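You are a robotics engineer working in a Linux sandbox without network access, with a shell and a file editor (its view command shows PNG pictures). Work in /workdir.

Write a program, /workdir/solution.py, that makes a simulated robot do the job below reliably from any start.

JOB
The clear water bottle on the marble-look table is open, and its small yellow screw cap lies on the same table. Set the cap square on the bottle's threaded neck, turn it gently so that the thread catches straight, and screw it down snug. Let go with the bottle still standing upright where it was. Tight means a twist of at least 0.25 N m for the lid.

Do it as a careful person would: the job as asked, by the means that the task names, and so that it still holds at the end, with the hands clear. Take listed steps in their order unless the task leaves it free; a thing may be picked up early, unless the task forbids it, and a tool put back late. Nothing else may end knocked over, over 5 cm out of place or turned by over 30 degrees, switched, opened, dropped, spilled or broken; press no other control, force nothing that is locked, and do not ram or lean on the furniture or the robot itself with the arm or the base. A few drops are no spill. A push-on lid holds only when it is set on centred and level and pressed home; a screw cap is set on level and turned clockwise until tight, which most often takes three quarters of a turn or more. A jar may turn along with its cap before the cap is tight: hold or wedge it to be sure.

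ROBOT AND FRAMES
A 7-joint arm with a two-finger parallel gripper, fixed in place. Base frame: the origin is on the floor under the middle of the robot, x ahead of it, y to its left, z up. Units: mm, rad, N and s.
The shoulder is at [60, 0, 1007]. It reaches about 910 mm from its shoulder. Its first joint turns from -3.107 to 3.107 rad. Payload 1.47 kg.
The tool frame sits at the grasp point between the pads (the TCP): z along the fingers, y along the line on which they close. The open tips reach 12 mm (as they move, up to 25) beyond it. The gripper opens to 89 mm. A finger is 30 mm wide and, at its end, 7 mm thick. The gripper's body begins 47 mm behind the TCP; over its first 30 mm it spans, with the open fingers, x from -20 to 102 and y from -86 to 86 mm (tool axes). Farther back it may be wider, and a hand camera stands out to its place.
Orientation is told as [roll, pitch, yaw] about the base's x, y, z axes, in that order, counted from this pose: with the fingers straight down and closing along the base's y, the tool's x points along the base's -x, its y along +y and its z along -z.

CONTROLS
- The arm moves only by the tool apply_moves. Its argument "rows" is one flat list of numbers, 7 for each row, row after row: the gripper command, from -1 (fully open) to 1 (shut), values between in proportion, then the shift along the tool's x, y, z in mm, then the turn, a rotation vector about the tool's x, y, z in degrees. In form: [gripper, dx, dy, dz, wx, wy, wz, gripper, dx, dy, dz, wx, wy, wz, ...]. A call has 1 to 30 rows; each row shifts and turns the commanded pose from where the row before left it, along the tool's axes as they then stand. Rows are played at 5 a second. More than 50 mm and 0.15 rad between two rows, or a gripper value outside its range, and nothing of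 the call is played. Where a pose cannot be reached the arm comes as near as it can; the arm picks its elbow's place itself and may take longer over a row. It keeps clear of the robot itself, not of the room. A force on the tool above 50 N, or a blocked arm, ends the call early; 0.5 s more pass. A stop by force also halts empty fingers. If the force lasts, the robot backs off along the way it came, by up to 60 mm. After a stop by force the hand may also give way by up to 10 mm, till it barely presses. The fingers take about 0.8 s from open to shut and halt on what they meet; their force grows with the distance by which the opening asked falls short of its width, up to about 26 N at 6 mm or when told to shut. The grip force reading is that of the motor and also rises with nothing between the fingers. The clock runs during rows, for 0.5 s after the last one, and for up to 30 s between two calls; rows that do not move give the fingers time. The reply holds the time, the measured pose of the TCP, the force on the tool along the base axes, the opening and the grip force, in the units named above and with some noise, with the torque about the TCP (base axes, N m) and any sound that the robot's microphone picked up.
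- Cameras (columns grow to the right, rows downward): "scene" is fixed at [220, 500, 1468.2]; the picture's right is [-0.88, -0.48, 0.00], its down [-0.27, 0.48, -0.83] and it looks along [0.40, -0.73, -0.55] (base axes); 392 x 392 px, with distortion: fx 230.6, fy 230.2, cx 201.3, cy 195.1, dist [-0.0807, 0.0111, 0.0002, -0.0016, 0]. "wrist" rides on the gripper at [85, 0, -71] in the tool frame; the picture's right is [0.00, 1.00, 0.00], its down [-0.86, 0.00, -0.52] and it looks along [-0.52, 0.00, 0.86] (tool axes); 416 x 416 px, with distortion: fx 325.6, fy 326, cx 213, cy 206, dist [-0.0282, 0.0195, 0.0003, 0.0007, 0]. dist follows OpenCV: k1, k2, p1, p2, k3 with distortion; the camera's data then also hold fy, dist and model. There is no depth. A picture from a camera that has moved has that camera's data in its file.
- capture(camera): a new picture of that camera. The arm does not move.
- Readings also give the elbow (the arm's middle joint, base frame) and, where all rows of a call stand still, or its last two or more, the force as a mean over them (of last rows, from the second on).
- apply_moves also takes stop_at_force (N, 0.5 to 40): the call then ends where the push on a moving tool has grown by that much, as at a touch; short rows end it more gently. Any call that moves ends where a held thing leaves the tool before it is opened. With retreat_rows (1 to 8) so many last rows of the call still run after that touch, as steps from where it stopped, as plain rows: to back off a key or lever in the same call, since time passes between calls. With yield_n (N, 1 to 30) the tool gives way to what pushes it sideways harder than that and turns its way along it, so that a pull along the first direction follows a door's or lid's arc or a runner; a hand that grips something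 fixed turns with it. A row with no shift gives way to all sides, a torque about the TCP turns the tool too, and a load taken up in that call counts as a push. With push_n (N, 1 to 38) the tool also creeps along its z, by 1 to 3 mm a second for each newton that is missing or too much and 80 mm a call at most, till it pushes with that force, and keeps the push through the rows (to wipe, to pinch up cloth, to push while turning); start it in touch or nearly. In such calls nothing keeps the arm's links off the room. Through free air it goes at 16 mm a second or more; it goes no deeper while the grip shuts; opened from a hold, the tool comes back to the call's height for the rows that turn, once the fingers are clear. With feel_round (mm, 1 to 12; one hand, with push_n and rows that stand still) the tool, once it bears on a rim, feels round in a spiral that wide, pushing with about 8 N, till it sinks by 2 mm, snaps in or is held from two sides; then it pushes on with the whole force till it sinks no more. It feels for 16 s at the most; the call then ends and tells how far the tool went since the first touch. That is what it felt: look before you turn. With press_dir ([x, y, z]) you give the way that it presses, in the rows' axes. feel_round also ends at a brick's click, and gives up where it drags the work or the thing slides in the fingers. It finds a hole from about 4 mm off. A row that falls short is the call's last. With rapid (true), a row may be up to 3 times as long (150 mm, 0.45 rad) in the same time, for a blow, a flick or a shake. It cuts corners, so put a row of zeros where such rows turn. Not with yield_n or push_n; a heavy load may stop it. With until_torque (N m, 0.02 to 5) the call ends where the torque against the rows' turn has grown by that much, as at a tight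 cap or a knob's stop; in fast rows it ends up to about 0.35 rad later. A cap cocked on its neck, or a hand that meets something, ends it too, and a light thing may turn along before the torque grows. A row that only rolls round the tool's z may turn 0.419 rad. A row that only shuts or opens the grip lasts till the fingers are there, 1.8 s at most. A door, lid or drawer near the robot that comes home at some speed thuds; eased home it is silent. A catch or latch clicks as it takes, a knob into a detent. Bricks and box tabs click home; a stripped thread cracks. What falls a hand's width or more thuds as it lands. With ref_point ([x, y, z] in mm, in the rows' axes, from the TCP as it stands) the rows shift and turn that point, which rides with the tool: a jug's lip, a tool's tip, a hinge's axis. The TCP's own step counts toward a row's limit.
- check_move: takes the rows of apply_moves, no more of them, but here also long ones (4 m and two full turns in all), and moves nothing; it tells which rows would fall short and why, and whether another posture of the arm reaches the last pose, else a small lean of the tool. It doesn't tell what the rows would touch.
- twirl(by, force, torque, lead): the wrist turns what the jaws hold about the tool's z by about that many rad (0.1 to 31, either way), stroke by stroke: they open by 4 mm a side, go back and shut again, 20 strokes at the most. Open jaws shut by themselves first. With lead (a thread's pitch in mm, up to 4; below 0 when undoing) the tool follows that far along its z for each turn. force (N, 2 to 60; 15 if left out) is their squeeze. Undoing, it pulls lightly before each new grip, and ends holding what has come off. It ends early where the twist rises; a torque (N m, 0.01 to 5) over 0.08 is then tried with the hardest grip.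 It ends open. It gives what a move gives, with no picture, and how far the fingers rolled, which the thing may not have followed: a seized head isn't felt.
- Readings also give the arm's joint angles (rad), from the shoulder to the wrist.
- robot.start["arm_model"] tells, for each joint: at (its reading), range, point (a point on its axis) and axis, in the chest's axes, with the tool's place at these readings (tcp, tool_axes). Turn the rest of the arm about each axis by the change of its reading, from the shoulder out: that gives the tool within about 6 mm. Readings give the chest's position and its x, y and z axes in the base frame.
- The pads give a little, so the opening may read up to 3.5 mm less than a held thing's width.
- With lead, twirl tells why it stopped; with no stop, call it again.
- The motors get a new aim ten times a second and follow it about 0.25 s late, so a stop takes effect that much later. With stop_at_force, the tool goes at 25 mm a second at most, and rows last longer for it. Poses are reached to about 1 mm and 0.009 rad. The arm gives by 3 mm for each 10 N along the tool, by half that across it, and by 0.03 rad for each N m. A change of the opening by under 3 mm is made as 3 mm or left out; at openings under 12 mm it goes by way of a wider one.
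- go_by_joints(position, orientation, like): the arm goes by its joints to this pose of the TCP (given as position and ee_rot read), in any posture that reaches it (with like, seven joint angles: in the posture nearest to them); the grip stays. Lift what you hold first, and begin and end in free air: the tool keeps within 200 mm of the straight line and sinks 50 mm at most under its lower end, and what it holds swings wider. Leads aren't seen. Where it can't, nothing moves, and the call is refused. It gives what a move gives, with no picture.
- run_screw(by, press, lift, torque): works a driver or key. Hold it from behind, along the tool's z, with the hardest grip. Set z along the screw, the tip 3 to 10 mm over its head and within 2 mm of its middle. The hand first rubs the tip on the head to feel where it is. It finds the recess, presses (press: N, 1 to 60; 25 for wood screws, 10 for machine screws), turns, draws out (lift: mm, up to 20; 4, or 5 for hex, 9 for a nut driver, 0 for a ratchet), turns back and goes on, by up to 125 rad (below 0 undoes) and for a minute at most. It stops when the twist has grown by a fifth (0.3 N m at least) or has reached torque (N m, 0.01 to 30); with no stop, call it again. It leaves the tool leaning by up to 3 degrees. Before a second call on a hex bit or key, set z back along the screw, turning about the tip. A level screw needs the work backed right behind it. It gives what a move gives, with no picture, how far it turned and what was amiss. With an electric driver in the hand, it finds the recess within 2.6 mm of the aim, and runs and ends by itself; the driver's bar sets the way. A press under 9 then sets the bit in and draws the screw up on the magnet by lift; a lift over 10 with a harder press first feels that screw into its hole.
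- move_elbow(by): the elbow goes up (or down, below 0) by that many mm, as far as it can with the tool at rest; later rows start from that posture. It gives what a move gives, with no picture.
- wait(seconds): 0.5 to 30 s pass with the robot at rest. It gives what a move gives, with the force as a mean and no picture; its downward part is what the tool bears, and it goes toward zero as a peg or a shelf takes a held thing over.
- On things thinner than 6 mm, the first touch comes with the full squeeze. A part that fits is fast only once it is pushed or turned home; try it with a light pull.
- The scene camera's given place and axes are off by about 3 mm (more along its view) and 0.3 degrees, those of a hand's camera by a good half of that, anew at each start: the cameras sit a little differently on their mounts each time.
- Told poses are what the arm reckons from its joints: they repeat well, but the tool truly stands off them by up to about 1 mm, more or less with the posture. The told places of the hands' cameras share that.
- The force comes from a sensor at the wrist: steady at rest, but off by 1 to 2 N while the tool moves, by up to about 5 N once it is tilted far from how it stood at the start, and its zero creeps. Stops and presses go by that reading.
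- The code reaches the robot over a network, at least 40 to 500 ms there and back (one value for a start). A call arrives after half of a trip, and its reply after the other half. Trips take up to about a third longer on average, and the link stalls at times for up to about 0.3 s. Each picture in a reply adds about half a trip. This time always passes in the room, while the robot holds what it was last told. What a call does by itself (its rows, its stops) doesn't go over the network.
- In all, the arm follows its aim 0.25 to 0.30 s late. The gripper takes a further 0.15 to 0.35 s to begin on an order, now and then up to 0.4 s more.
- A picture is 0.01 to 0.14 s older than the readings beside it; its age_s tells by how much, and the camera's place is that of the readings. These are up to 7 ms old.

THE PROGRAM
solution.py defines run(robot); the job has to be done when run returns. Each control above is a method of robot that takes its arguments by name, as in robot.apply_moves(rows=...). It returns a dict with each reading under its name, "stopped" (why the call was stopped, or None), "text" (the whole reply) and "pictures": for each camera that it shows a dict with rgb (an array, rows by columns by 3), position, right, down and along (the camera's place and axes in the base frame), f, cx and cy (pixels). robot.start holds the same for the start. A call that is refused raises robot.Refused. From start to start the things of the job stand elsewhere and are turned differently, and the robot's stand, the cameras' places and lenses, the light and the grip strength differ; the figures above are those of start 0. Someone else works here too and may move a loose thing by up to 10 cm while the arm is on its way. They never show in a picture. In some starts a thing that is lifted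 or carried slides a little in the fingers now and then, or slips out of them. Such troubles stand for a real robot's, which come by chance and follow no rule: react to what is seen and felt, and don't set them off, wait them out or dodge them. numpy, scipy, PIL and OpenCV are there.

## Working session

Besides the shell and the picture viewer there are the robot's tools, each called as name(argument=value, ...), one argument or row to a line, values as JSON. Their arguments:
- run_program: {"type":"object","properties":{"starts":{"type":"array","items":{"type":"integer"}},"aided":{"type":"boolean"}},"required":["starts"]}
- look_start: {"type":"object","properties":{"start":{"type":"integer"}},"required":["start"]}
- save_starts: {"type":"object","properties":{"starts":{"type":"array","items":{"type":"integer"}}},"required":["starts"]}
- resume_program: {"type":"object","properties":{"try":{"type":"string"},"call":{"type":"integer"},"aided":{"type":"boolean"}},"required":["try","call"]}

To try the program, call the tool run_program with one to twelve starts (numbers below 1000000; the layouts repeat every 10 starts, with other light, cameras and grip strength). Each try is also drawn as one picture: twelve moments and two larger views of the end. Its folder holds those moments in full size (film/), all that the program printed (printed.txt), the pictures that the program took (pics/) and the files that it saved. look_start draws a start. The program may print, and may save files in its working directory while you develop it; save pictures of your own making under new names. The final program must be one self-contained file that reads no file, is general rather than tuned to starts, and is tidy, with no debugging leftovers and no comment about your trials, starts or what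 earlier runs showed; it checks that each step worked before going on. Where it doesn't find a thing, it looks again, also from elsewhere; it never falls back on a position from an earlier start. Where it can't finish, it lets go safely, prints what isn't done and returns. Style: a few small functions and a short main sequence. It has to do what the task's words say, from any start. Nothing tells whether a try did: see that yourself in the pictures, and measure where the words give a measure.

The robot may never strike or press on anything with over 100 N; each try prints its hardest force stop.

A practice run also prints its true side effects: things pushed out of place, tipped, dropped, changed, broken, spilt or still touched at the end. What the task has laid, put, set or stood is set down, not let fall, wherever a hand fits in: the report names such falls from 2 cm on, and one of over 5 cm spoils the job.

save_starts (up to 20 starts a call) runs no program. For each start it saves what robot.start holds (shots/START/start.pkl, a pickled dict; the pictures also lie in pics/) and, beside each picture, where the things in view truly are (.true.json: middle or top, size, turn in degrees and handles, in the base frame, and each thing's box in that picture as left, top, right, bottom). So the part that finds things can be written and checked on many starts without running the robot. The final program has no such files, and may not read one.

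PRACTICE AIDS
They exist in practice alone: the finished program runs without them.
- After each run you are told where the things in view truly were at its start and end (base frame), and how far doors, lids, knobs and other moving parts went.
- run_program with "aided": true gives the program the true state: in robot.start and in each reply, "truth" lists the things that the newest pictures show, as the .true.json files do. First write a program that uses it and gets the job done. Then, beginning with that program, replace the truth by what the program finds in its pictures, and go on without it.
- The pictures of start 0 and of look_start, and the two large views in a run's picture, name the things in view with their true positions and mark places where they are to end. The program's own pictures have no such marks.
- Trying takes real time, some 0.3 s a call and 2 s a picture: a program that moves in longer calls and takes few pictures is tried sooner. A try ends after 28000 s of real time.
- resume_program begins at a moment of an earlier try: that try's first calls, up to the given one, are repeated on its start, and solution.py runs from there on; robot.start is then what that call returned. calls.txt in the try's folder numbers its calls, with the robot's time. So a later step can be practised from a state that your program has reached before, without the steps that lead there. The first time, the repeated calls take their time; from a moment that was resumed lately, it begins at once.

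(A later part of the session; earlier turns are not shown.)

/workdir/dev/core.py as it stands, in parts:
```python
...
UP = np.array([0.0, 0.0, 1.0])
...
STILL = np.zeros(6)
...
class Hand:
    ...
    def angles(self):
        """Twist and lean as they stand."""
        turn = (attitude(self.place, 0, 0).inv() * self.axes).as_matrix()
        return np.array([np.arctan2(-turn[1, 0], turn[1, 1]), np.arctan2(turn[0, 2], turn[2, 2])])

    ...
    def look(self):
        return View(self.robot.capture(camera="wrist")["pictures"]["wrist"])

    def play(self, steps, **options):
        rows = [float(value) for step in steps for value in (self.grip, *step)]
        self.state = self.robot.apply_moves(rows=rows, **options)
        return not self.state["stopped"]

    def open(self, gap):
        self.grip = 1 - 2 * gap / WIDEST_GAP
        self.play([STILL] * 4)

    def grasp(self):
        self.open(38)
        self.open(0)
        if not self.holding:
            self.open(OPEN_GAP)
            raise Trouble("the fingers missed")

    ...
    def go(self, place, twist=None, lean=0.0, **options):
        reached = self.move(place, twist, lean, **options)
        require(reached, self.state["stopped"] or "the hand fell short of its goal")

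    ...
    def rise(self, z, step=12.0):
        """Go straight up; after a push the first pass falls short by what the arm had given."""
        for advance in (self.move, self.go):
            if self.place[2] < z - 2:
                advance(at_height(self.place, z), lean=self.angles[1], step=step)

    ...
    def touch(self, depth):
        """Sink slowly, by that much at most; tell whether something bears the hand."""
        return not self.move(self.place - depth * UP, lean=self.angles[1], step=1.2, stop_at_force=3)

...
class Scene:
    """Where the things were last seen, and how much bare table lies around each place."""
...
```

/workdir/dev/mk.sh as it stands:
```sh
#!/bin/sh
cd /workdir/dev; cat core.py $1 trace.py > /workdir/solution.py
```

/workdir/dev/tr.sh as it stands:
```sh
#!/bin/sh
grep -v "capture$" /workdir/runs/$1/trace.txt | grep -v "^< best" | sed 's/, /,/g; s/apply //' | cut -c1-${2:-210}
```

```bash
cd /workdir; dev/tr.sh 050_start315 200 | grep -v "^< find_\(ring\|table\|edge\)" | sed -n 1,130p
```

```text
> cap_bottle (.,.)
  1 10  t 125.3 [846.1,275.1,1151.1] [-0.366,0.864,3.002] j7 0.293 F [0.7,1.1,1.3] T [-0.15,0.2,-0.1] w 54.8 0.1 
        truth [('water',[448.0,363.0,986.0],-155.0,0),('lid',[848.0,275.0,896.0],-87.0,90)]
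  2 10  t 128.8 [711.7,227.4,1299.6] [-0.381,0.866,3.0] j7 0.286 F [0.6,1.1,1.3] T [-0.14,0.2,-0.09] w 54.8 0.1 
  3 4  t 130.8 [711.7,227.4,1299.5] [-0.381,0.866,3.0] j7 0.286 F [0.6,1.0,1.1] T [-0.12,0.17,-0.08] w 88.8 0.0 
  4 go_by 0  t 132.6 [197.0,354.5,1399.0] [0.007,0.871,-1.935] j7 -0.017 F [-0.1,0.8,2.3] T [-0.31,0.1,-0.04] w 88.8 0.0 
        truth [('water',[448.0,363.0,986.0],-155.0,0)]
  6 go_by 0  t 134.8 [324.2,272.8,1400.1] [-0.002,0.869,-2.34] j7 -0.012 F [0.3,1.0,1.7] T [-0.23,0.17,-0.05] w 88.8 0.0 
  8 go_by 0  t 136.3 [410.0,148.1,1399.3] [0.0,0.873,-2.739] j7 -0.009 F [0.7,1.1,0.8] T [-0.15,0.17,-0.09] w 88.8 0.0 
< find_cap (.,1084.0,0.6) = None
< find_cap (.,880.7) = None
< find_cap (.,1084.0,0.6) = None
< find_cap (.,880.7) = [857.66,276.47,880.7]
< find_cap (.,1084.0,0.6) = None
< find_cap (.,880.7) = [854.58,277.62,880.7]
> take_cap (.,.)
  10 28  t 144.9 [855.3,274.9,1162.7] [-0.002,0.997,-2.816] j7 0.009 F [0.9,1.3,1.1] T [-0.15,0.22,-0.12] w 88.8 0.1 
        truth [('water',[448.0,363.0,986.0],-155.0,0),('lid',[848.0,275.0,896.0],-87.0,90)]
< find_cap (.,880.7) = [849.09,274.9,880.7]
< cap_facing (.,[849.09,274.9,880.7]) = [1.0,0.05,-0.0]
> grasp_cap (.,.,[1.0,0.05,-0.0],-1.5)
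  12 15  t 148.9 [849.2,274.9,1164.5] [-0.967,0.063,1.953] j7 1.37 F [0.4,1.1,1.4] T [-0.13,0.2,-0.1] w 88.8 0.1 
  13 4  t 150.9 [849.2,275.0,1164.5] [-0.967,0.063,1.953] j7 1.37 F [0.6,1.1,1.4] T [-0.15,0.22,-0.1] w 54.8 0.0 
  14 10 {'stop_at_force': 6} t 158.5 [849.1,275.4,1000.0] [-0.688,0.044,1.962] j7 1.393 F [0.3,0.5,0.8] T [-0.08,0.11,-0.03] w 54.8 0.1 
< find_cap (.,890.0) = [847.73,276.99,890.0]
  16 4 {'stop_at_force': 6} t 162.7 [848.7,276.2,941.0] [-0.63,0.046,1.967] j7 1.389 F [0.3,0.4,0.9] T [-0.09,0.12,-0.03] w 54.8 0.0 
        truth [('water',[448.0,363.0,986.0],-155.0,0),('lid',[848.0,275.0,896.0],-88.0,91)]
< find_cap (.,890.0) = [848.44,277.5,890.0]
  18 4 {'stop_at_force': 5} t 164.3 [841.4,275.9,933.3] [-0.625,0.038,1.967] j7 1.379 F [0.6,0.7,0.9] T [-0.12,0.14,-0.05] w 54.8 0.1 
        truth [('water',[448.0,363.0,986.0],-155.0,0),('lid',[848.0,275.0,896.0],-87.0,90)]
  19 29 {'stop_at_force': 3} t 168.2 [841.1,275.3,918.3] [-0.618,0.045,1.967] j7 1.377 F [0.3,0.6,1.6] T [-0.09,0.16,-0.03] w 54.8 0.0 stopped in row 16: the force on the tool changed by as much as wa
  20 3  t 169.4 [841.3,275.2,921.4] [-0.618,0.045,1.967] j7 1.379 F [0.6,0.6,0.8] T [-0.1,0.14,-0.04] w 54.8 0.0 
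  21 4  t 171.3 [841.3,275.2,921.4] [-0.618,0.045,1.976] j7 1.367 F [0.3,0.9,1.0] T [-0.15,0.13,-0.07] w 38.1 0.0 
        truth [('water',[448.0,363.0,986.0],-155.0,0),('lid',[849.0,276.0,896.0],-82.0,91)]
  22 4  t 173.3 [841.4,275.2,922.3] [-0.62,0.045,1.976] j7 1.367 F [0.7,1.0,2.7] T [-0.14,0.14,-0.07] w 17.3 28.0 
        truth [('water',[448.0,363.0,986.0],-155.0,0),('lid',[853.0,279.0,896.0],-62.0,90)]
< grasp_cap  = None
> carry (.,.,[-159.35,-82.6,-9.3])
  23 8  t 175.6 [841.3,274.6,933.4] [-0.618,0.046,1.976] j7 1.37 F [0.2,0.7,0.6] T [-0.1,0.08,-0.05] w 17.3 28.1 
        truth [('water',[448.0,363.0,986.0],-155.0,0),('lid',[853.0,278.0,907.0],-62.0,90)]
  24 24 {'stop_at_force': 2.5} t 183.5 [682.3,194.1,934.2] [-0.621,0.043,1.934] j7 1.283 F [0.4,0.9,0.6] T [-0.12,0.11,-0.07] w 17.3 27.7 
        truth [('water',[448.0,363.0,986.0],-155.0,0),('lid',[694.0,198.0,908.0],-64.0,89)]
> set_down (.,.)
  25 27 {'stop_at_force': 3} t 187.0 [681.2,194.3,922.2] [-0.621,0.043,1.934] j7 1.267 F [0.1,0.5,1.2] T [-0.07,0.09,-0.03] w 17.3 28.3 stopped in row 14: the force on the tool changed by as much as w
        truth [('water',[448.0,363.0,986.0],-155.0,0),('lid',[692.0,198.0,896.0],-64.0,89)]
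  26 4  t 189.3 [682.0,193.8,922.2] [-0.619,0.043,1.932] j7 1.265 F [0.1,0.6,0.8] T [-0.09,0.09,-0.05] w 69.7 0.1 
        truth [('water',[448.0,363.0,986.0],-155.0,0),('lid',[693.0,198.0,896.0],-64.0,90)]
  27 22  t 194.3 [680.5,193.6,1161.7] [-0.619,0.043,1.932] j7 1.449 F [0.4,0.4,0.6] T [-0.06,0.1,-0.03] w 69.7 0.0 
< set_down  = None
< carry  = None
  28 18  t 198.6 [689.4,195.1,1163.3] [0.0,0.29,-2.845] j7 -0.033 F [0.0,0.3,0.3] T [-0.05,0.01,-0.02] w 69.7 0.0 
< find_cap (.,880.072) = [690.5,196.55,880.07]
< cap_facing (.,[690.5,196.55,880.07]) = [0.9,0.43,-0.0]
> grasp_cap (.,.,[0.9,0.43,-0.0],0.1)
  30 3  t 200.0 [691.0,196.4,1163.0] [0.033,0.3,-2.731] j7 -0.14 F [0.7,0.1,0.2] T [-0.02,0.11,0.0] w 69.7 0.0 
  31 4  t 201.9 [690.8,196.8,1162.9] [0.033,0.3,-2.73] j7 -0.138 F [0.2,0.2,0.1] T [-0.03,0.04,-0.01] w 54.3 0.0 
  32 10 {'stop_at_force': 6} t 209.2 [690.4,196.6,1000.2] [0.001,0.0,-2.735] j7 -0.14 F [-0.1,-0.1,-0.1] T [0.02,0.0,0.0] w 54.3 0.1 
< find_cap (.,889.372) = [691.31,197.3,889.37]
  34 5 {'stop_at_force': 6} t 212.7 [691.0,197.9,940.2] [0.001,0.0,-2.733] j7 -0.157 F [-0.1,-0.2,0.1] T [0.03,-0.01,0.0] w 54.3 0.1 
< find_cap (.,889.372) = [690.97,197.11,889.37]
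  36 6 {'stop_at_force': 5} t 214.7 [691.2,197.3,916.3] [0.001,0.0,-2.733] j7 -0.161 F [-0.3,-0.3,0.2] T [0.05,-0.05,0.0] w 54.3 0.0 
  37 29 {'stop_at_force': 3} t 218.3 [691.0,196.7,902.7] [0.001,0.0,-2.733] j7 -0.162 F [-0.5,-0.3,0.9] T [0.03,0.0,0.0] w 54.3 0.1 stopped in row 15: the force on the tool changed by as much as was a
  38 3  t 219.6 [690.8,197.1,907.2] [-0.011,0.0,-2.733] j7 -0.168 F [0.0,-0.3,0.0] T [0.05,0.0,0.0] w 54.3 0.0 
  39 4  t 221.4 [690.8,197.1,907.1] [-0.011,0.0,-2.733] j7 -0.168 F [-0.1,-0.2,-0.2] T [0.04,-0.01,0.0] w 37.5 0.1 
  40 4  t 223.3 [690.8,197.1,907.2] [-0.011,0.0,-2.733] j7 -0.168 F [-0.2,-0.1,0.0] T [0.01,-0.02,-0.01] w 31.3 27.5 
        truth [('water',[448.0,363.0,986.0],-155.0,0),('lid',[694.0,197.0,896.0],-67.0,90)]
< grasp_cap  = None
> carry (.,.,[-10.47,-0.57,-9.3])
  41 8  t 225.5 [691.4,197.4,919.1] [0.001,0.0,-2.733] j7 -0.159 F [-0.1,-0.3,-0.3] T [0.06,-0.01,-0.01] w 31.3 26.9 
        truth [('water',[448.0,363.0,986.0],-155.0,0),('lid',[694.0,197.0,908.0],-67.0,90)]
  42 3 {'stop_at_force': 2.5} t 226.8 [680.1,196.2,918.7] [0.001,0.0,-2.733] j7 -0.155 F [0.0,-0.2,-0.1] T [0.03,0.01,0.0] w 31.3 27.9 
        truth [('water',[448.0,363.0,986.0],-155.0,0),('lid',[683.0,196.0,908.0],-67.0,90)]
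  43 2 {'stop_at_force': 8} t 227.8 [679.4,196.0,919.1] [0.004,0.002,-2.836] j7 -0.059 F [0.1,-0.4,0.0] T [0.06,0.01,0.0] w 31.3 27.4 
        truth [('water',[448.0,363.0,986.0],-155.0,0),('lid',[683.0,196.0,908.0],-72.0,90)]
  44 11 {'stop_at_force': 8} t 230.7 [679.7,196.7,919.4] [-0.005,1.08,-2.844] j7 -0.187 F [0.6,1.1,1.5] T [-0.13,0.25,-0.11] w 31.3 27.6 
        truth [('water',[448.0,363.0,986.0],-155.0,0),('lid',[690.0,198.0,917.0],-36.0,32)]
> set_down (.,.)
  45 27 {'stop_at_force': 3} t 234.4 [679.6,196.1,905.7] [-0.005,1.081,-2.833] j7 -0.18 F [0.5,1.2,1.9] T [-0.15,0.22,-0.14] w 31.3 28.3 stopped in row 15: the force on the tool changed by as much as 
        truth [('water',[448.0,363.0,986.0],-155.0,0),('lid',[690.0,197.0,903.0],-35.0,32)]
  46 4  t 236.4 [679.6,196.1,905.7] [-0.005,1.081,-2.834] j7 -0.18 F [0.5,1.3,1.5] T [-0.15,0.24,-0.14] w 69.9 0.0 
        truth [('water',[448.0,363.0,986.0],-155.0,0),('lid',[674.0,195.0,886.0],-28.0,0)]
  47 23  t 241.7 [680.2,195.9,1162.4] [-0.003,1.079,-2.843] j7 0.0 F [0.6,1.2,1.2] T [-0.12,0.19,-0.12] w 69.9 0.0 
< set_down  = None
< carry  = None
  48 9  t 244.1 [680.0,197.1,1163.4] [0.002,0.272,-2.834] j7 -0.054 F [0.1,0.1,-0.4] T [-0.01,-0.01,-0.01] w 69.9 0.0 
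< find_cap (.,880.7) = [673.93,194.47,880.7]
< cap_facing (.,[673.93,194.47,880.7]) = [0.0,0.0,1.0]
> grasp_cap (.,.,[0.0,0.0,1.0],0.0)
  50 2  t 245.4 [673.7,194.5,1163.8] [-0.002,0.248,-2.834] j7 -0.054 F [-0.1,0.3,0.3] T [-0.04,-0.01,-0.02] w 69.9 0.0 
  51 4  t 247.2 [673.7,194.5,1163.8] [-0.002,0.248,-2.834] j7 -0.054 F [0.0,0.3,0.3] T [-0.04,0.02,-0.01] w 55.1 0.1 
  52 10 {'stop_at_force': 6} t 254.6 [674.8,194.5,1000.8] [0.004,0.005,-2.832] j7 -0.063 F [-0.2,-0.1,0.2] T [0.02,-0.03,0.0] w 55.1 0.1 
< find_cap (.,880.7) = [673.72,194.9,880.7]
  54 5 {'stop_at_force': 6} t 258.1 [672.5,195.0,940.9] [-0.002,0.0,-2.833] j7 -0.07 F [-0.2,-0.3,-0.4] T [0.05,-0.02,0.0] w 55.1 0.0 
< find_cap (.,880.7) = [674.29,195.2,880.7]
  56 6 {'stop_at_force': 5} t 260.1 [674.6,194.8,916.5] [-0.002,0.0,-2.833] j7 -0.073 F [-0.1,-0.3,0.1] T [0.04,0.0,0.0] w 55.1 0.0 
  57 29 {'stop_at_force': 3} t 263.9 [674.8,194.8,902.6] [0.003,-0.005,-2.832] j7 -0.084 F [-0.4,-0.2,0.9] T [0.04,-0.01,0.01] w 55.1 0.0 stopped in row 16: the force on the tool changed by as much as
  58 3  t 265.1 [674.7,195.1,906.4] [-0.003,0.0,-2.831] j7 -0.087 F [-0.1,0.2,-0.1] T [-0.02,-0.01,-0.01] w 55.1 0.1 
  59 4  t 266.9 [674.7,195.1,906.4] [-0.003,0.0,-2.831] j7 -0.087 F [-0.3,-0.2,0.0] T [0.03,-0.04,-0.01] w 38.1 0.0 
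  60 4  t 268.8 [674.7,195.1,906.5] [-0.003,0.0,-2.831] j7 -0.087 F [-0.2,0.1,0.0] T [-0.02,-0.02,0.0] w 31.3 27.2 
        truth [('water',[448.0,363.0,986.0],-155.0,0),('lid',[674.0,194.0,887.0],-28.0,0)]
< grasp_cap  = None
< take_cap  = None
> measure_neck (.,.)
  61 23  t 272.4 [674.7,195.2,1079.9] [0.0,0.166,-2.833] j7 -0.061 F [-0.3,0.5,-0.2] T [-0.07,-0.03,-0.02] w 0.0 21.7 heard: thud stopped in row 15: the held thing left the tool; the commanded pose is
        truth [('water',[448.0,363.0,986.0],-155.0,0),('lid',[690.0,198.0,886.0],-24.0,0)]
  62 8  t 274.6 [674.2,194.8,1163.1] [0.002,0.248,-2.833] j7 -0.051 F [-0.1,0.3,-0.1] T [-0.04,-0.01,-0.02] w 0.0 21.8 
! measure_neck Trouble('the cap slipped out')
! cap_bottle Trouble('the cap slipped out')
> cap_bottle (.,.)
  63 7  t 276.8 [675.0,194.7,1301.2] [-0.002,0.593,-2.834] j7 -0.042 F [0.2,0.8,0.4] T [-0.11,0.06,-0.07] w 0.0 22.6 
  64 4  t 279.3 [675.1,194.8,1300.9] [0.0,0.593,-2.834] j7 -0.044 F [0.1,0.8,0.7] T [-0.12,0.07,-0.06] w 88.8 0.0 
  65 go_by 0  t 281.2 [196.6,354.0,1399.7] [0.0,0.868,-1.943] j7 -0.01 F [0.4,1.4,2.9] T [-0.44,0.17,-0.02] w 88.8 0.0 
        truth [('water',[448.0,363.0,986.0],-155.0,0)]
  67 go_by 0  t 282.7 [325.0,272.0,1400.2] [-0.007,0.868,-2.346] j7 -0.014 F [-0.2,1.3,1.9] T [-0.27,0.13,-0.11] w 88.8 0.0 
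  69 go_by 0  t 284.9 [409.9,148.5,1399.8] [0.002,0.873,-2.738] j7 -0.009 F [0.4,1.4,1.4] T [-0.19,0.19,-0.12] w 88.8 0.0 
< find_cap (.,1083.9,0.6) = None
< find_cap (.,880.6) = None
< find_cap (.,1083.9,0.6) = None
< find_cap (.,880.6) = [692.2,198.4,880.6]
< find_cap (.,1083.9,0.6) = None
< find_cap (.,880.6) = [690.54,197.76,880.6]
> take_cap (.,.)
  71 20  t 291.7 [690.5,197.8,1162.8] [0.002,0.304,-2.838] j7 -0.003 F [0.0,0.4,0.3] T [-0.05,0.02,-0.02] w 88.8 0.1 
        truth [('water',[448.0,363.0,986.0],-155.0,0),('lid',[690.0,198.0,886.0],-24.0,0)]
< find_cap (.,880.6) = [690.02,197.85,880.6]
< cap_facing (.,[690.02,197.85,880.6]) = [0.0,0.0,1.0]
> grasp_cap (.,.,[0.0,0.0,1.0],0.0)
  73 2  t 293.0 [689.9,197.7,1163.8] [-0.006,0.299,-2.84] j7 -0.003 F [0.0,0.4,0.6] T [-0.06,0.03,-0.01] w 88.8 0.1 
  74 4  t 295.1 [689.8,197.7,1163.9] [-0.006,0.299,-2.84] j7 -0.003 F [0.0,0.4,0.4] T [-0.06,0.02,-0.01] w 54.8 0.0 
  75 10 {'stop_at_force': 6} t 302.4 [690.2,197.8,1000.6] [0.002,0.0,-2.84] j7 0.0 F [-0.4,0.0,0.4] T [0.0,-0.05,0.0] w 54.8 0.0 
```

View /workdir/runs/050_start315/film.png

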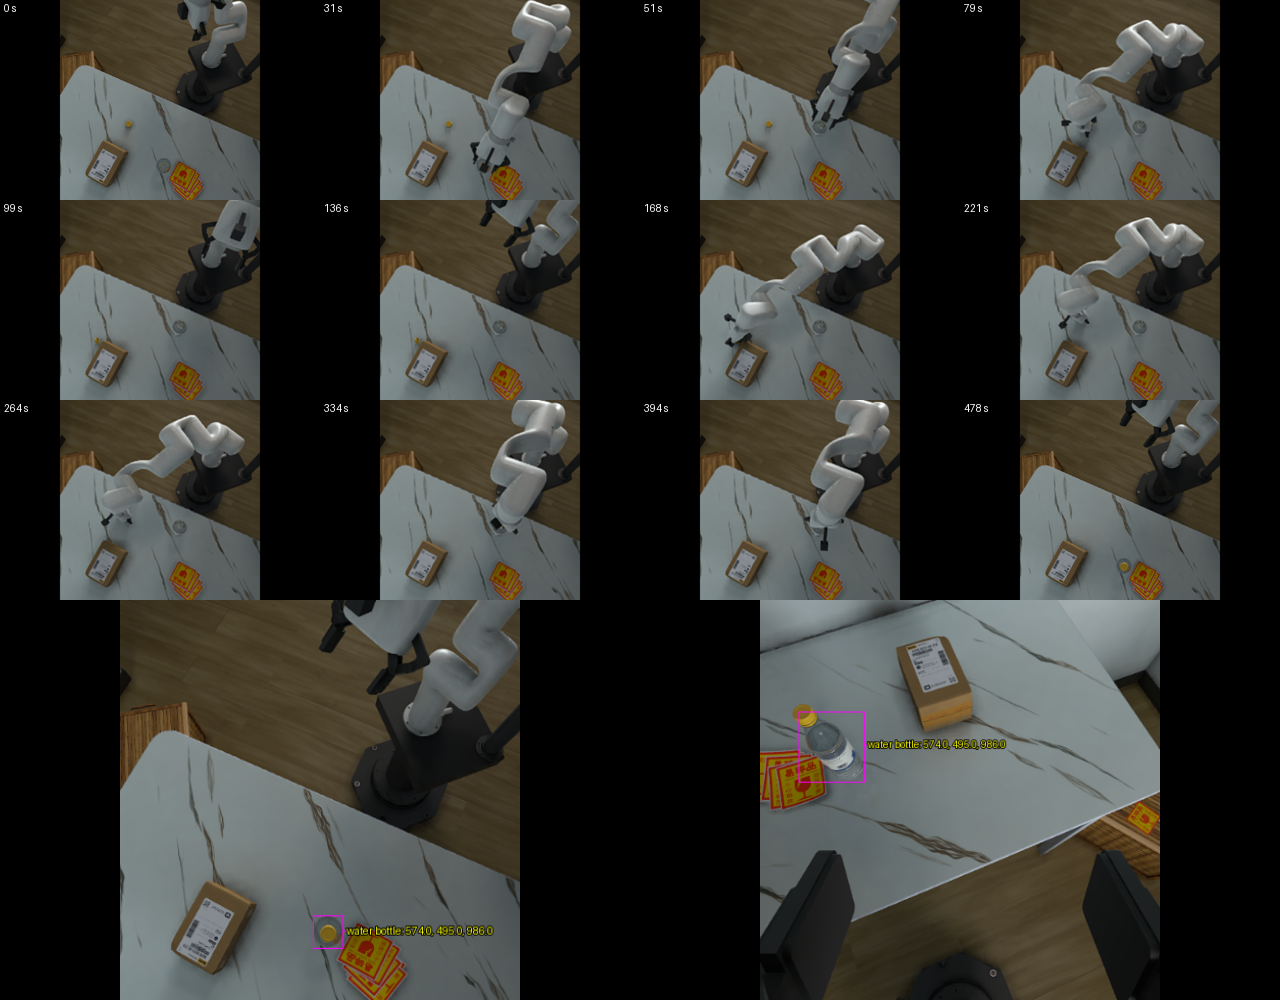

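```bash
cd /workdir; cp dev/core.py dev/core_v9.py; cat runs/047_start5441/printed.txt; sed -n 1,75p runs/047_start5441/calls.txt | paste - - - ; ls runs/047_start5441; cat runs/046_start315/printed.txt
```

```text
Trouble: what was carried slipped or met something
Trouble: what was carried slipped or met something
Trouble: what was carried slipped or met something
The cap is tightened to 0.35 N m.
1 1.4 s apply_moves	2 2.9 s apply_moves	3 6.8 s go_by_joints
4 6.9 s capture	5 9.0 s go_by_joints	6 9.1 s capture
7 10.5 s go_by_joints	8 10.7 s capture	9 17.6 s apply_moves
10 17.7 s capture	11 20.9 s apply_moves	12 22.8 s apply_moves
13 26.0 s apply_moves	14 26.2 s capture	15 27.5 s apply_moves
16 32.1 s apply_moves	17 34.2 s apply_moves	18 36.2 s apply_moves
19 38.6 s apply_moves	20 40.3 s apply_moves	21 41.9 s apply_moves
22 43.9 s apply_moves	23 45.8 s apply_moves	24 47.8 s apply_moves
25 49.8 s apply_moves	26 52.6 s go_by_joints	27 52.8 s capture
28 54.9 s go_by_joints	29 55.1 s capture	30 56.5 s go_by_joints
31 56.6 s capture	32 62.6 s apply_moves	33 62.7 s capture
34 66.7 s apply_moves	35 68.5 s apply_moves	36 71.8 s apply_moves
37 71.9 s capture	38 73.2 s apply_moves	39 77.9 s apply_moves
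40 79.8 s apply_moves	41 81.6 s apply_moves	42 83.8 s apply_moves
43 85.7 s apply_moves	44 88.0 s apply_moves	45 89.8 s apply_moves
46 91.8 s apply_moves	47 93.9 s apply_moves	48 95.9 s go_by_joints
49 96.0 s capture	50 97.4 s go_by_joints	51 97.5 s capture
52 98.9 s go_by_joints	53 99.0 s capture	54 105.0 s apply_moves
55 105.1 s capture	56 108.3 s apply_moves	57 110.4 s apply_moves
58 113.7 s apply_moves	59 113.8 s capture	60 115.1 s apply_moves
61 119.8 s apply_moves	62 121.8 s apply_moves	63 123.8 s apply_moves
64 126.1 s apply_moves	65 127.9 s apply_moves	66 129.3 s apply_moves
67 131.5 s apply_moves	68 133.4 s apply_moves	69 135.4 s apply_moves
70 137.3 s apply_moves	71 139.4 s go_by_joints	72 139.5 s capture
73 141.0 s go_by_joints	74 141.1 s capture	75 142.5 s go_by_joints
calls.txt
film
film.png
pics
printed.txt
solution.py
Trouble: what was carried slipped or met something
The cap is tightened to 0.31 N m.
```

```bash
cd /workdir; cat > solution.py <<'E'
def run(robot):
    print(robot.start["text"])
    for t in robot.start.get("truth") or []: print(t)
    r = robot.wait(seconds=1)
    print(r["text"])
E
```

```text
(no output)
```

resume_program(
  try="047_start5441",
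  call=19,
  aided=true,
)

```text
start 5441: the program ran to its end; ended at 40 s after 1 calls; force stops 0; side effects: water is still touched; picture: runs/051_start5441/film.png
truly, at the start (base frame, mm): water bottle middle [662.0, 392.0, 986.0], turned -17.0 degrees
truly, at the end (base frame, mm): water bottle middle [663.0, 392.0, 987.0], turned -16.0 degrees; small parcel middle [820.0, 326.0, 927.0], turned -47.0 degrees; white backing paper middle [506.0, 504.0, 884.0], its own corners [[433.0, 509.0, 885.0], [501.0, 433.0, 897.0], [579.0, 499.0, 890.0], [511.0, 577.0, 884.0]], 100% lying open; fragile sticker middle [506.0, 504.0, 884.0], its own corners [[436.0, 509.0, 885.0], [501.0, 436.0, 897.0], [576.0, 500.0, 889.0], [511.0, 575.0, 883.0]], 100% lying open; lid middle [672.0, 177.0, 886.0], turned -45.0 degrees; white backing paper middle [496.0, 521.0, 883.0], its own corners [[423.0, 531.0, 886.0], [486.0, 449.0, 889.0], [568.0, 512.0, 886.0], [506.0, 594.0, 885.0]], 100% lying open; fragile sticker middle [496.0, 521.0, 883.0], its own corners [[426.0, 531.0, 886.0], [486.0, 452.0, 888.0], [566.0, 512.0, 886.0], [505.0, 591.0, 885.0]], 100% lying open; white backing paper middle [503.0, 541.0, 883.0], its own corners [[433.0, 563.0, 885.0], [481.0, 471.0, 884.0], [573.0, 518.0, 886.0], [526.0, 610.0, 888.0]], 100% lying open; fragile sticker middle [503.0, 541.0, 883.0], its own corners [[436.0, 562.0, 885.0], [482.0, 473.0, 884.0], [570.0, 519.0, 886.0], [525.0, 608.0, 888.0]], 100% lying open; white backing paper middle [498.0, 554.0, 883.0], its own corners [[426.0, 569.0, 886.0], [483.0, 482.0, 883.0], [569.0, 539.0, 886.0], [512.0, 625.0, 891.0]], 100% lying open; white backing paper middle [502.0, 569.0, 884.0], its own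 corners [[523.0, 638.0, 896.0], [432.0, 589.0, 891.0], [481.0, 499.0, 881.0], [572.0, 548.0, 887.0]], 100% lying open; fragile sticker middle [502.0, 569.0, 884.0], its own corners [[522.0, 635.0, 895.0], [435.0, 589.0, 890.0], [482.0, 501.0, 881.0], [569.0, 549.0, 887.0]], 100% lying open
09.0, 885.0], [501.0, 436.0, 897.0], [576.0, 500.0, 889.0], [511.0, 575.0, 883.0]], 'lies_open': 1.0}
{'name': 'lid', 'centre': [672.0, 177.0, 886.0], 'size': [32.0, 32.0, 13.0], 'yaw': -45.0, 'tilt': 0, 'foot_top_z': [880.0, 893.0]}
{'name': 'white backing paper', 'centre': [496.0, 521.0, 883.0], 'corners': [[506.0, 594.0, 885.0], [423.0, 531.0, 886.0], [486.0, 449.0, 889.0], [568.0, 512.0, 886.0]], 'top_z': 889.0, 'own_corners': [[423.0, 531.0, 886.0], [486.0, 449.0, 889.0], [568.0, 512.0, 886.0], [506.0, 594.0, 885.0]], 'lies_open': 1.0}
{'name': 'fragile sticker', 'centre': [496.0, 521.0, 883.0], 'corners': [[505.0, 591.0, 885.0], [426.0, 531.0, 886.0], [486.0, 452.0, 888.0], [566.0, 512.0, 886.0]], 'top_z': 888.0, 'own_corners': [[426.0, 531.0, 886.0], [486.0, 452.0, 888.0], [566.0, 512.0, 886.0], [505.0, 591.0, 885.0]], 'lies_open': 1.0}
{'name': 'white backing paper', 'centre': [503.0, 541.0, 883.0], 'corners': [[526.0, 610.0, 888.0], [433.0, 563.0, 885.0], [481.0, 471.0, 884.0], [573.0, 518.0, 886.0]], 'top_z': 888.0, 'own_corners': [[433.0, 563.0, 885.0], [481.0, 471.0, 884.0], [573.0, 518.0, 886.0], [526.0, 610.0, 888.0]], 'lies_open': 1.0}
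{'name': 'fragile sticker', 'centre': [503.0, 541.0, 883.0], 'corners': [[525.0, 608.0, 888.0], [436.0, 562.0, 885.0], [482.0, 473.0, 884.0], [570.0, 519.0, 886.0]], 'top_z': 888.0, 'own_corners': [[436.0, 562.0, 885.0], [482.0, 473.0, 884.0], [570.0, 519.0, 886.0], [525.0, 608.0, 888.0]], 'lies_open': 1.0}
{'name': 'white backing paper', 'centre': [502.0, 569.0, 884.0], 'corners': [[523.0, 638.0, 896.0], [432.0, 589.0, 891.0], [481.0, 499.0, 881.0], [572.0, 548.0, 887.0]], 'top_z': 896.0, 'own_corners': [[523.0, 638.0, 896.0], [432.0, 589.0, 891.0], [481.0, 499.0, 881.0], [572.0, 548.0, 887.0]], 'lies_open': 1.0}
{'name': 'fragile sticker', 'centre': [502.0, 569.0, 884.0], 'corners': [[522.0, 635.0, 895.0], [435.0, 589.0, 890.0], [482.0, 501.0, 881.0], [569.0, 549.0, 887.0]], 'top_z': 895.0, 'own_corners': [[522.0, 635.0, 895.0], [435.0, 589.0, 890.0], [482.0, 501.0, 881.0], [569.0, 549.0, 887.0]], 'lies_open': 1.0}
time: 40.2
position: [649.3, 384.8, 1106.5]
ee_rot: [0.005, 0.758, -2.564]
wrist_force: [0.3, -0.8, 2.3]
mean force: [0.37, -0.61, 2.1]
wrist_torque: [0.19, -0.09, 0.04]
grip_width: 25.6
gripper_force: 21.3
joint angles: [0.508, 0.278, 0.08, 1.634, -0.059, 0.475, 0.044]
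elbow: [172.1, 66.8, 1275.1]
chest position: [-0.2, 0.1, 1007.1]
chest axes: [[1.0, 0.0, 0.0], [0.0, 1.0, 0.0], [0.0, 0.0, 1.0]]
```

resume_program(
  try="047_start5441",
  call=20,
  aided=true,
)

```text
start 5441: the program ran to its end; ended at 42 s after 1 calls; force stops 0; side effects: water is still touched; picture: runs/052_start5441/film.png
truly, at the start (base frame, mm): water bottle middle [662.0, 392.0, 986.0], turned -17.0 degrees
truly, at the end (base frame, mm): water bottle middle [656.0, 388.0, 988.0], turned -14.0 degrees; small parcel middle [820.0, 326.0, 927.0], turned -47.0 degrees; white backing paper middle [506.0, 504.0, 884.0], its own corners [[433.0, 509.0, 885.0], [501.0, 433.0, 897.0], [579.0, 499.0, 890.0], [511.0, 577.0, 884.0]], 100% lying open; fragile sticker middle [506.0, 504.0, 884.0], its own corners [[436.0, 509.0, 885.0], [501.0, 436.0, 897.0], [576.0, 500.0, 889.0], [511.0, 575.0, 883.0]], 100% lying open; lid middle [672.0, 177.0, 886.0], turned -45.0 degrees; white backing paper middle [496.0, 521.0, 883.0], its own corners [[423.0, 531.0, 886.0], [486.0, 449.0, 889.0], [568.0, 512.0, 886.0], [506.0, 594.0, 885.0]], 100% lying open; fragile sticker middle [496.0, 521.0, 883.0], its own corners [[426.0, 531.0, 886.0], [486.0, 452.0, 888.0], [566.0, 512.0, 886.0], [505.0, 591.0, 885.0]], 100% lying open; white backing paper middle [503.0, 541.0, 883.0], its own corners [[433.0, 563.0, 885.0], [481.0, 471.0, 884.0], [573.0, 518.0, 886.0], [526.0, 610.0, 888.0]], 100% lying open; fragile sticker middle [503.0, 541.0, 883.0], its own corners [[436.0, 562.0, 885.0], [482.0, 473.0, 884.0], [570.0, 519.0, 886.0], [525.0, 608.0, 888.0]], 100% lying open; white backing paper middle [498.0, 554.0, 883.0], its own corners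 [[426.0, 569.0, 886.0], [483.0, 482.0, 883.0], [569.0, 539.0, 886.0], [512.0, 625.0, 891.0]], 100% lying open; white backing paper middle [502.0, 569.0, 884.0], its own corners [[523.0, 638.0, 896.0], [432.0, 589.0, 891.0], [481.0, 499.0, 881.0], [572.0, 548.0, 887.0]], 100% lying open; fragile sticker middle [502.0, 569.0, 884.0], its own corners [[522.0, 635.0, 895.0], [435.0, 589.0, 890.0], [482.0, 501.0, 881.0], [569.0, 549.0, 887.0]], 100% lying open
594.0, 885.0], [423.0, 531.0, 886.0], [486.0, 449.0, 889.0], [568.0, 512.0, 886.0]], 'top_z': 889.0, 'own_corners': [[423.0, 531.0, 886.0], [486.0, 449.0, 889.0], [568.0, 512.0, 886.0], [506.0, 594.0, 885.0]], 'lies_open': 1.0}
{'name': 'fragile sticker', 'centre': [496.0, 521.0, 883.0], 'corners': [[505.0, 591.0, 885.0], [426.0, 531.0, 886.0], [486.0, 452.0, 888.0], [566.0, 512.0, 886.0]], 'top_z': 888.0, 'own_corners': [[426.0, 531.0, 886.0], [486.0, 452.0, 888.0], [566.0, 512.0, 886.0], [505.0, 591.0, 885.0]], 'lies_open': 1.0}
{'name': 'white backing paper', 'centre': [503.0, 541.0, 883.0], 'corners': [[526.0, 610.0, 888.0], [433.0, 563.0, 885.0], [481.0, 471.0, 884.0], [573.0, 518.0, 886.0]], 'top_z': 888.0, 'own_corners': [[433.0, 563.0, 885.0], [481.0, 471.0, 884.0], [573.0, 518.0, 886.0], [526.0, 610.0, 888.0]], 'lies_open': 1.0}
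{'name': 'fragile sticker', 'centre': [503.0, 541.0, 883.0], 'corners': [[525.0, 608.0, 888.0], [436.0, 562.0, 885.0], [482.0, 473.0, 884.0], [570.0, 519.0, 886.0]], 'top_z': 888.0, 'own_corners': [[436.0, 562.0, 885.0], [482.0, 473.0, 884.0], [570.0, 519.0, 886.0], [525.0, 608.0, 888.0]], 'lies_open': 1.0}
{'name': 'white backing paper', 'centre': [498.0, 554.0, 883.0], 'corners': [[512.0, 625.0, 891.0], [426.0, 569.0, 886.0], [483.0, 482.0, 883.0], [569.0, 539.0, 886.0]], 'top_z': 891.0, 'own_corners': [[426.0, 569.0, 886.0], [483.0, 482.0, 883.0], [569.0, 539.0, 886.0], [512.0, 625.0, 891.0]], 'lies_open': 1.0}
{'name': 'white backing paper', 'centre': [502.0, 569.0, 884.0], 'corners': [[523.0, 638.0, 896.0], [432.0, 589.0, 891.0], [481.0, 499.0, 881.0], [572.0, 548.0, 887.0]], 'top_z': 896.0, 'own_corners': [[523.0, 638.0, 896.0], [432.0, 589.0, 891.0], [481.0, 499.0, 881.0], [572.0, 548.0, 887.0]], 'lies_open': 1.0}
{'name': 'fragile sticker', 'centre': [502.0, 569.0, 884.0], 'corners': [[522.0, 635.0, 895.0], [435.0, 589.0, 890.0], [482.0, 501.0, 881.0], [569.0, 549.0, 887.0]], 'top_z': 895.0, 'own_corners': [[522.0, 635.0, 895.0], [435.0, 589.0, 890.0], [482.0, 501.0, 881.0], [569.0, 549.0, 887.0]], 'lies_open': 1.0}
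time: 41.9
position: [635.8, 376.1, 1107.1]
ee_rot: [-0.009, 0.758, -2.564]
wrist_force: [-0.2, 0.0, 3.6]
mean force: [0.03, -0.12, 3.54]
wrist_torque: [0.15, -0.1, 0.03]
grip_width: 25.2
gripper_force: 21.3
joint angles: [0.49, 0.22, 0.096, 1.71, -0.024, 0.456, 0.012]
elbow: [158.8, 58.9, 1282.0]
chest position: [-0.3, 0.1, 1007.1]
chest axes: [[1.0, 0.0, 0.0001], [0.0, 1.0, 0.0], [-0.0001, 0.0, 1.0]]
```

```bash
cd /workdir; cat > dev/x7.py <<'E'

def run(robot):
    hand, scene = Hand(robot), Scene()
    hand.grip = 1.0
    hand.play([STILL] * 2)
    lean = hand.angles[1]
    for k in range(4):
        hand.go(hand.place + 3 * UP, lean=lean, step=2)
        hand.play([STILL] * 3)
    hand.look()
    robot.wait(seconds=3)
    hand.touch(30)
    hand.open(70)
    for k in range(3):
        hand.grasp()
        z = hand.place
        hand.go(hand.place + 12 * UP, lean=lean, step=2)
        robot.wait(seconds=3)
        hand.touch(30)
        hand.open(70)
        hand.go(z, lean=lean)
    hand.rise(1200)
E
dev/mk.sh x7.py
```

```text
(no output)
```

resume_program(
  try="047_start5441",
  call=18,
  aided=true,
)

```text
start 5441: the program ran to its end; ended at 61 s after 16 calls; force stops 0; side effects: water is still touched; picture: runs/053_start5441/film.png
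truly, at the start (base frame, mm): water bottle middle [662.0, 392.0, 986.0], turned -17.0 degrees
truly, at the end (base frame, mm): water bottle middle [666.0, 394.0, 987.0], turned -15.0 degrees; small parcel middle [820.0, 326.0, 927.0], turned -47.0 degrees; white backing paper middle [506.0, 504.0, 884.0], its own corners [[433.0, 509.0, 885.0], [501.0, 433.0, 897.0], [579.0, 499.0, 890.0], [511.0, 577.0, 884.0]], 100% lying open; fragile sticker middle [506.0, 504.0, 884.0], its own corners [[436.0, 509.0, 885.0], [501.0, 436.0, 897.0], [576.0, 500.0, 889.0], [511.0, 575.0, 883.0]], 100% lying open; lid middle [672.0, 177.0, 886.0], turned -45.0 degrees; white backing paper middle [496.0, 521.0, 883.0], its own corners [[423.0, 531.0, 886.0], [486.0, 449.0, 889.0], [568.0, 512.0, 886.0], [506.0, 594.0, 885.0]], 100% lying open; fragile sticker middle [496.0, 521.0, 883.0], its own corners [[426.0, 531.0, 886.0], [486.0, 452.0, 888.0], [566.0, 512.0, 886.0], [505.0, 591.0, 885.0]], 100% lying open; white backing paper middle [503.0, 541.0, 883.0], its own corners [[433.0, 563.0, 885.0], [481.0, 471.0, 884.0], [573.0, 518.0, 886.0], [526.0, 610.0, 888.0]], 100% lying open; fragile sticker middle [503.0, 541.0, 883.0], its own corners [[436.0, 562.0, 885.0], [482.0, 473.0, 884.0], [570.0, 519.0, 886.0], [525.0, 608.0, 888.0]], 100% lying open; white backing paper middle [498.0, 554.0, 883.0], its own corners [[426.0, 569.0, 886.0], [483.0, 482.0, 883.0], [569.0, 539.0, 886.0], [512.0, 625.0, 891.0]], 100% lying open; white backing paper middle [502.0, 569.0, 884.0], its own corners [[523.0, 638.0, 896.0], [432.0, 589.0, 891.0], [481.0, 499.0, 881.0], [572.0, 548.0, 887.0]], 100% lying open; fragile sticker middle [502.0, 569.0, 884.0], its own corners [[522.0, 635.0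, 895.0], [435.0, 589.0, 890.0], [482.0, 501.0, 881.0], [569.0, 549.0, 887.0]], 100% lying open
CRASH Trouble('stopped in row 8: the held thing left the tool; the commanded pose is now the measured one')
```

```bash
cd /workdir; dev/tr.sh 053_start5441 170
```

```text
  1 2  t 37.3 [649.2,385.2,1093.4] [-0.007,0.754,-2.562] j7 0.021 F [0.2,-0.7,0.2] T [0.14,-0.03,0.06] w 25.9 21.3 
        truth [('water',[661.0,393.0,987.0],-17.0,1),('lid',[672.0,177.0,886.0],-45.0,0)]
  2 3  t 38.5 [649.2,385.2,1094.2] [0.005,0.751,-2.564] j7 0.045 F [-0.2,-0.3,-4.2] T [0.09,0.01,0.05] w 25.9 21.3 
        truth [('water',[662.0,392.0,987.0],-18.0,1),('lid',[672.0,177.0,886.0],-45.0,0)]
  3 3  t 39.8 [649.3,385.6,1095.0] [0.005,0.752,-2.564] j7 0.045 F [0.1,-0.3,-4.1] T [0.09,0.05,0.06] w 25.9 20.8 
        truth [('water',[662.0,392.0,988.0],-18.0,1),('lid',[672.0,177.0,886.0],-45.0,0)]
  4 3  t 41.0 [648.6,385.9,1099.5] [-0.007,0.749,-2.564] j7 0.021 F [-0.2,-0.3,-4.4] T [0.1,-0.01,0.04] w 25.9 20.7 
        truth [('water',[661.0,393.0,993.0],-17.0,0),('lid',[672.0,177.0,886.0],-45.0,0)]
  5 3  t 42.3 [648.6,385.9,1099.2] [-0.007,0.749,-2.564] j7 0.021 F [-0.1,0.0,-4.2] T [0.05,0.03,0.03] w 25.9 20.8 
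        truth [('water',[661.0,393.0,992.0],-17.0,0),('lid',[672.0,177.0,886.0],-45.0,0)]
  6 3  t 43.5 [649.0,385.2,1105.1] [0.004,0.763,-2.557] j7 0.026 F [0.0,-0.4,2.1] T [0.12,-0.13,-0.01] w 25.6 20.5 
        truth [('water',[663.0,392.0,987.0],-16.0,1),('lid',[672.0,177.0,886.0],-45.0,0)]
  7 3  t 44.8 [648.8,385.1,1105.1] [0.004,0.763,-2.557] j7 0.026 F [0.3,-0.8,2.4] T [0.15,-0.09,0.03] w 25.6 21.1 
  8 3  t 46.0 [648.8,384.7,1105.1] [0.002,0.749,-2.566] j7 0.038 F [0.6,-0.8,0.9] T [0.07,-0.12,0.05] w 25.6 20.7 
        truth [('water',[662.0,391.0,987.0],-16.0,1),('lid',[672.0,177.0,886.0],-45.0,0)]
  9 3  t 47.2 [648.7,385.0,1105.2] [0.004,0.749,-2.564] j7 0.04 F [0.0,-0.6,0.7] T [0.03,-0.13,0.0] w 25.6 20.3 
        truth [('water',[662.0,392.0,987.0],-16.0,1),('lid',[672.0,177.0,886.0],-45.0,0)]
  11 wait 0 {'seconds': 3} t 51.1 [648.7,385.1,1105.2] [0.004,0.749,-2.564] j7 0.04 F [0.5,-0.7,0.5] T [0.02,-0.06,0.02] w 25.6 20.7 
  12 27 {'stop_at_force': 3} t 52.7 [648.6,385.1,1105.1] [0.0,0.756,-2.559] j7 0.024 F [0.3,-0.5,0.5] T [0.12,-0.09,0.03] w 25.6 21.2 stopped in row 5: the force on the t
  13 4  t 54.7 [648.7,385.3,1105.3] [-0.005,0.747,-2.562] j7 0.023 F [0.0,-0.3,-0.2] T [0.11,-0.03,0.05] w 69.5 0.1 
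        truth [('water',[664.0,390.0,986.0],-16.0,0),('lid',[672.0,177.0,886.0],-45.0,0)]
  14 4  t 56.8 [648.7,385.3,1105.3] [-0.005,0.747,-2.562] j7 0.023 F [-0.1,-0.2,-0.1] T [0.11,-0.04,0.03] w 37.4 0.1 
  15 4  t 58.8 [648.8,385.2,1105.5] [-0.003,0.747,-2.562] j7 0.024 F [0.2,-0.9,0.4] T [0.11,-0.07,0.03] w 25.6 21.1 
        truth [('water',[663.0,392.0,987.0],-16.0,1),('lid',[672.0,177.0,886.0],-45.0,0)]
  16 8  t 61.1 [648.4,384.6,1118.5] [-0.003,0.757,-2.562] j7 0.023 F [-0.4,-0.9,1.7] T [0.1,-0.04,0.04] w 0.0 16.5 stopped in row 8: the held thing left the tool; the com
        truth [('water',[666.0,394.0,987.0],-15.0,1),('lid',[672.0,177.0,886.0],-45.0,0)]
Traceback (most recent call last):
  File "solution.py",line 760,in run
    _run(_Proxy(robot))
    ~~~~^^^^^^^^^^^^^^^
  File "solution.py",line 701,in run
    hand.go(hand.place + 12 * UP,lean=lean,step=2)
    ~~~~~~~^^^^^^^^^^^^^^^^^^^^^^^^^^^^^^^^^^^^^^^^^
  File "solution.py",line 181,in go
    require(reached,self.state["stopped"] or "the hand fell short of its goal")
    ~~~~~~~^^^^^^^^^^^^^^^^^^^^^^^^^^^^^^^^^^^^^^^^^^^^^^^^^^^^^^^^^^^^^^^^^^^^^
  File "solution.py",line 54,in require
    raise Trouble(complaint)
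<run_path>.Trouble: stopped in row 8: the held thing left the tool; the commanded pose is now the measured one
```

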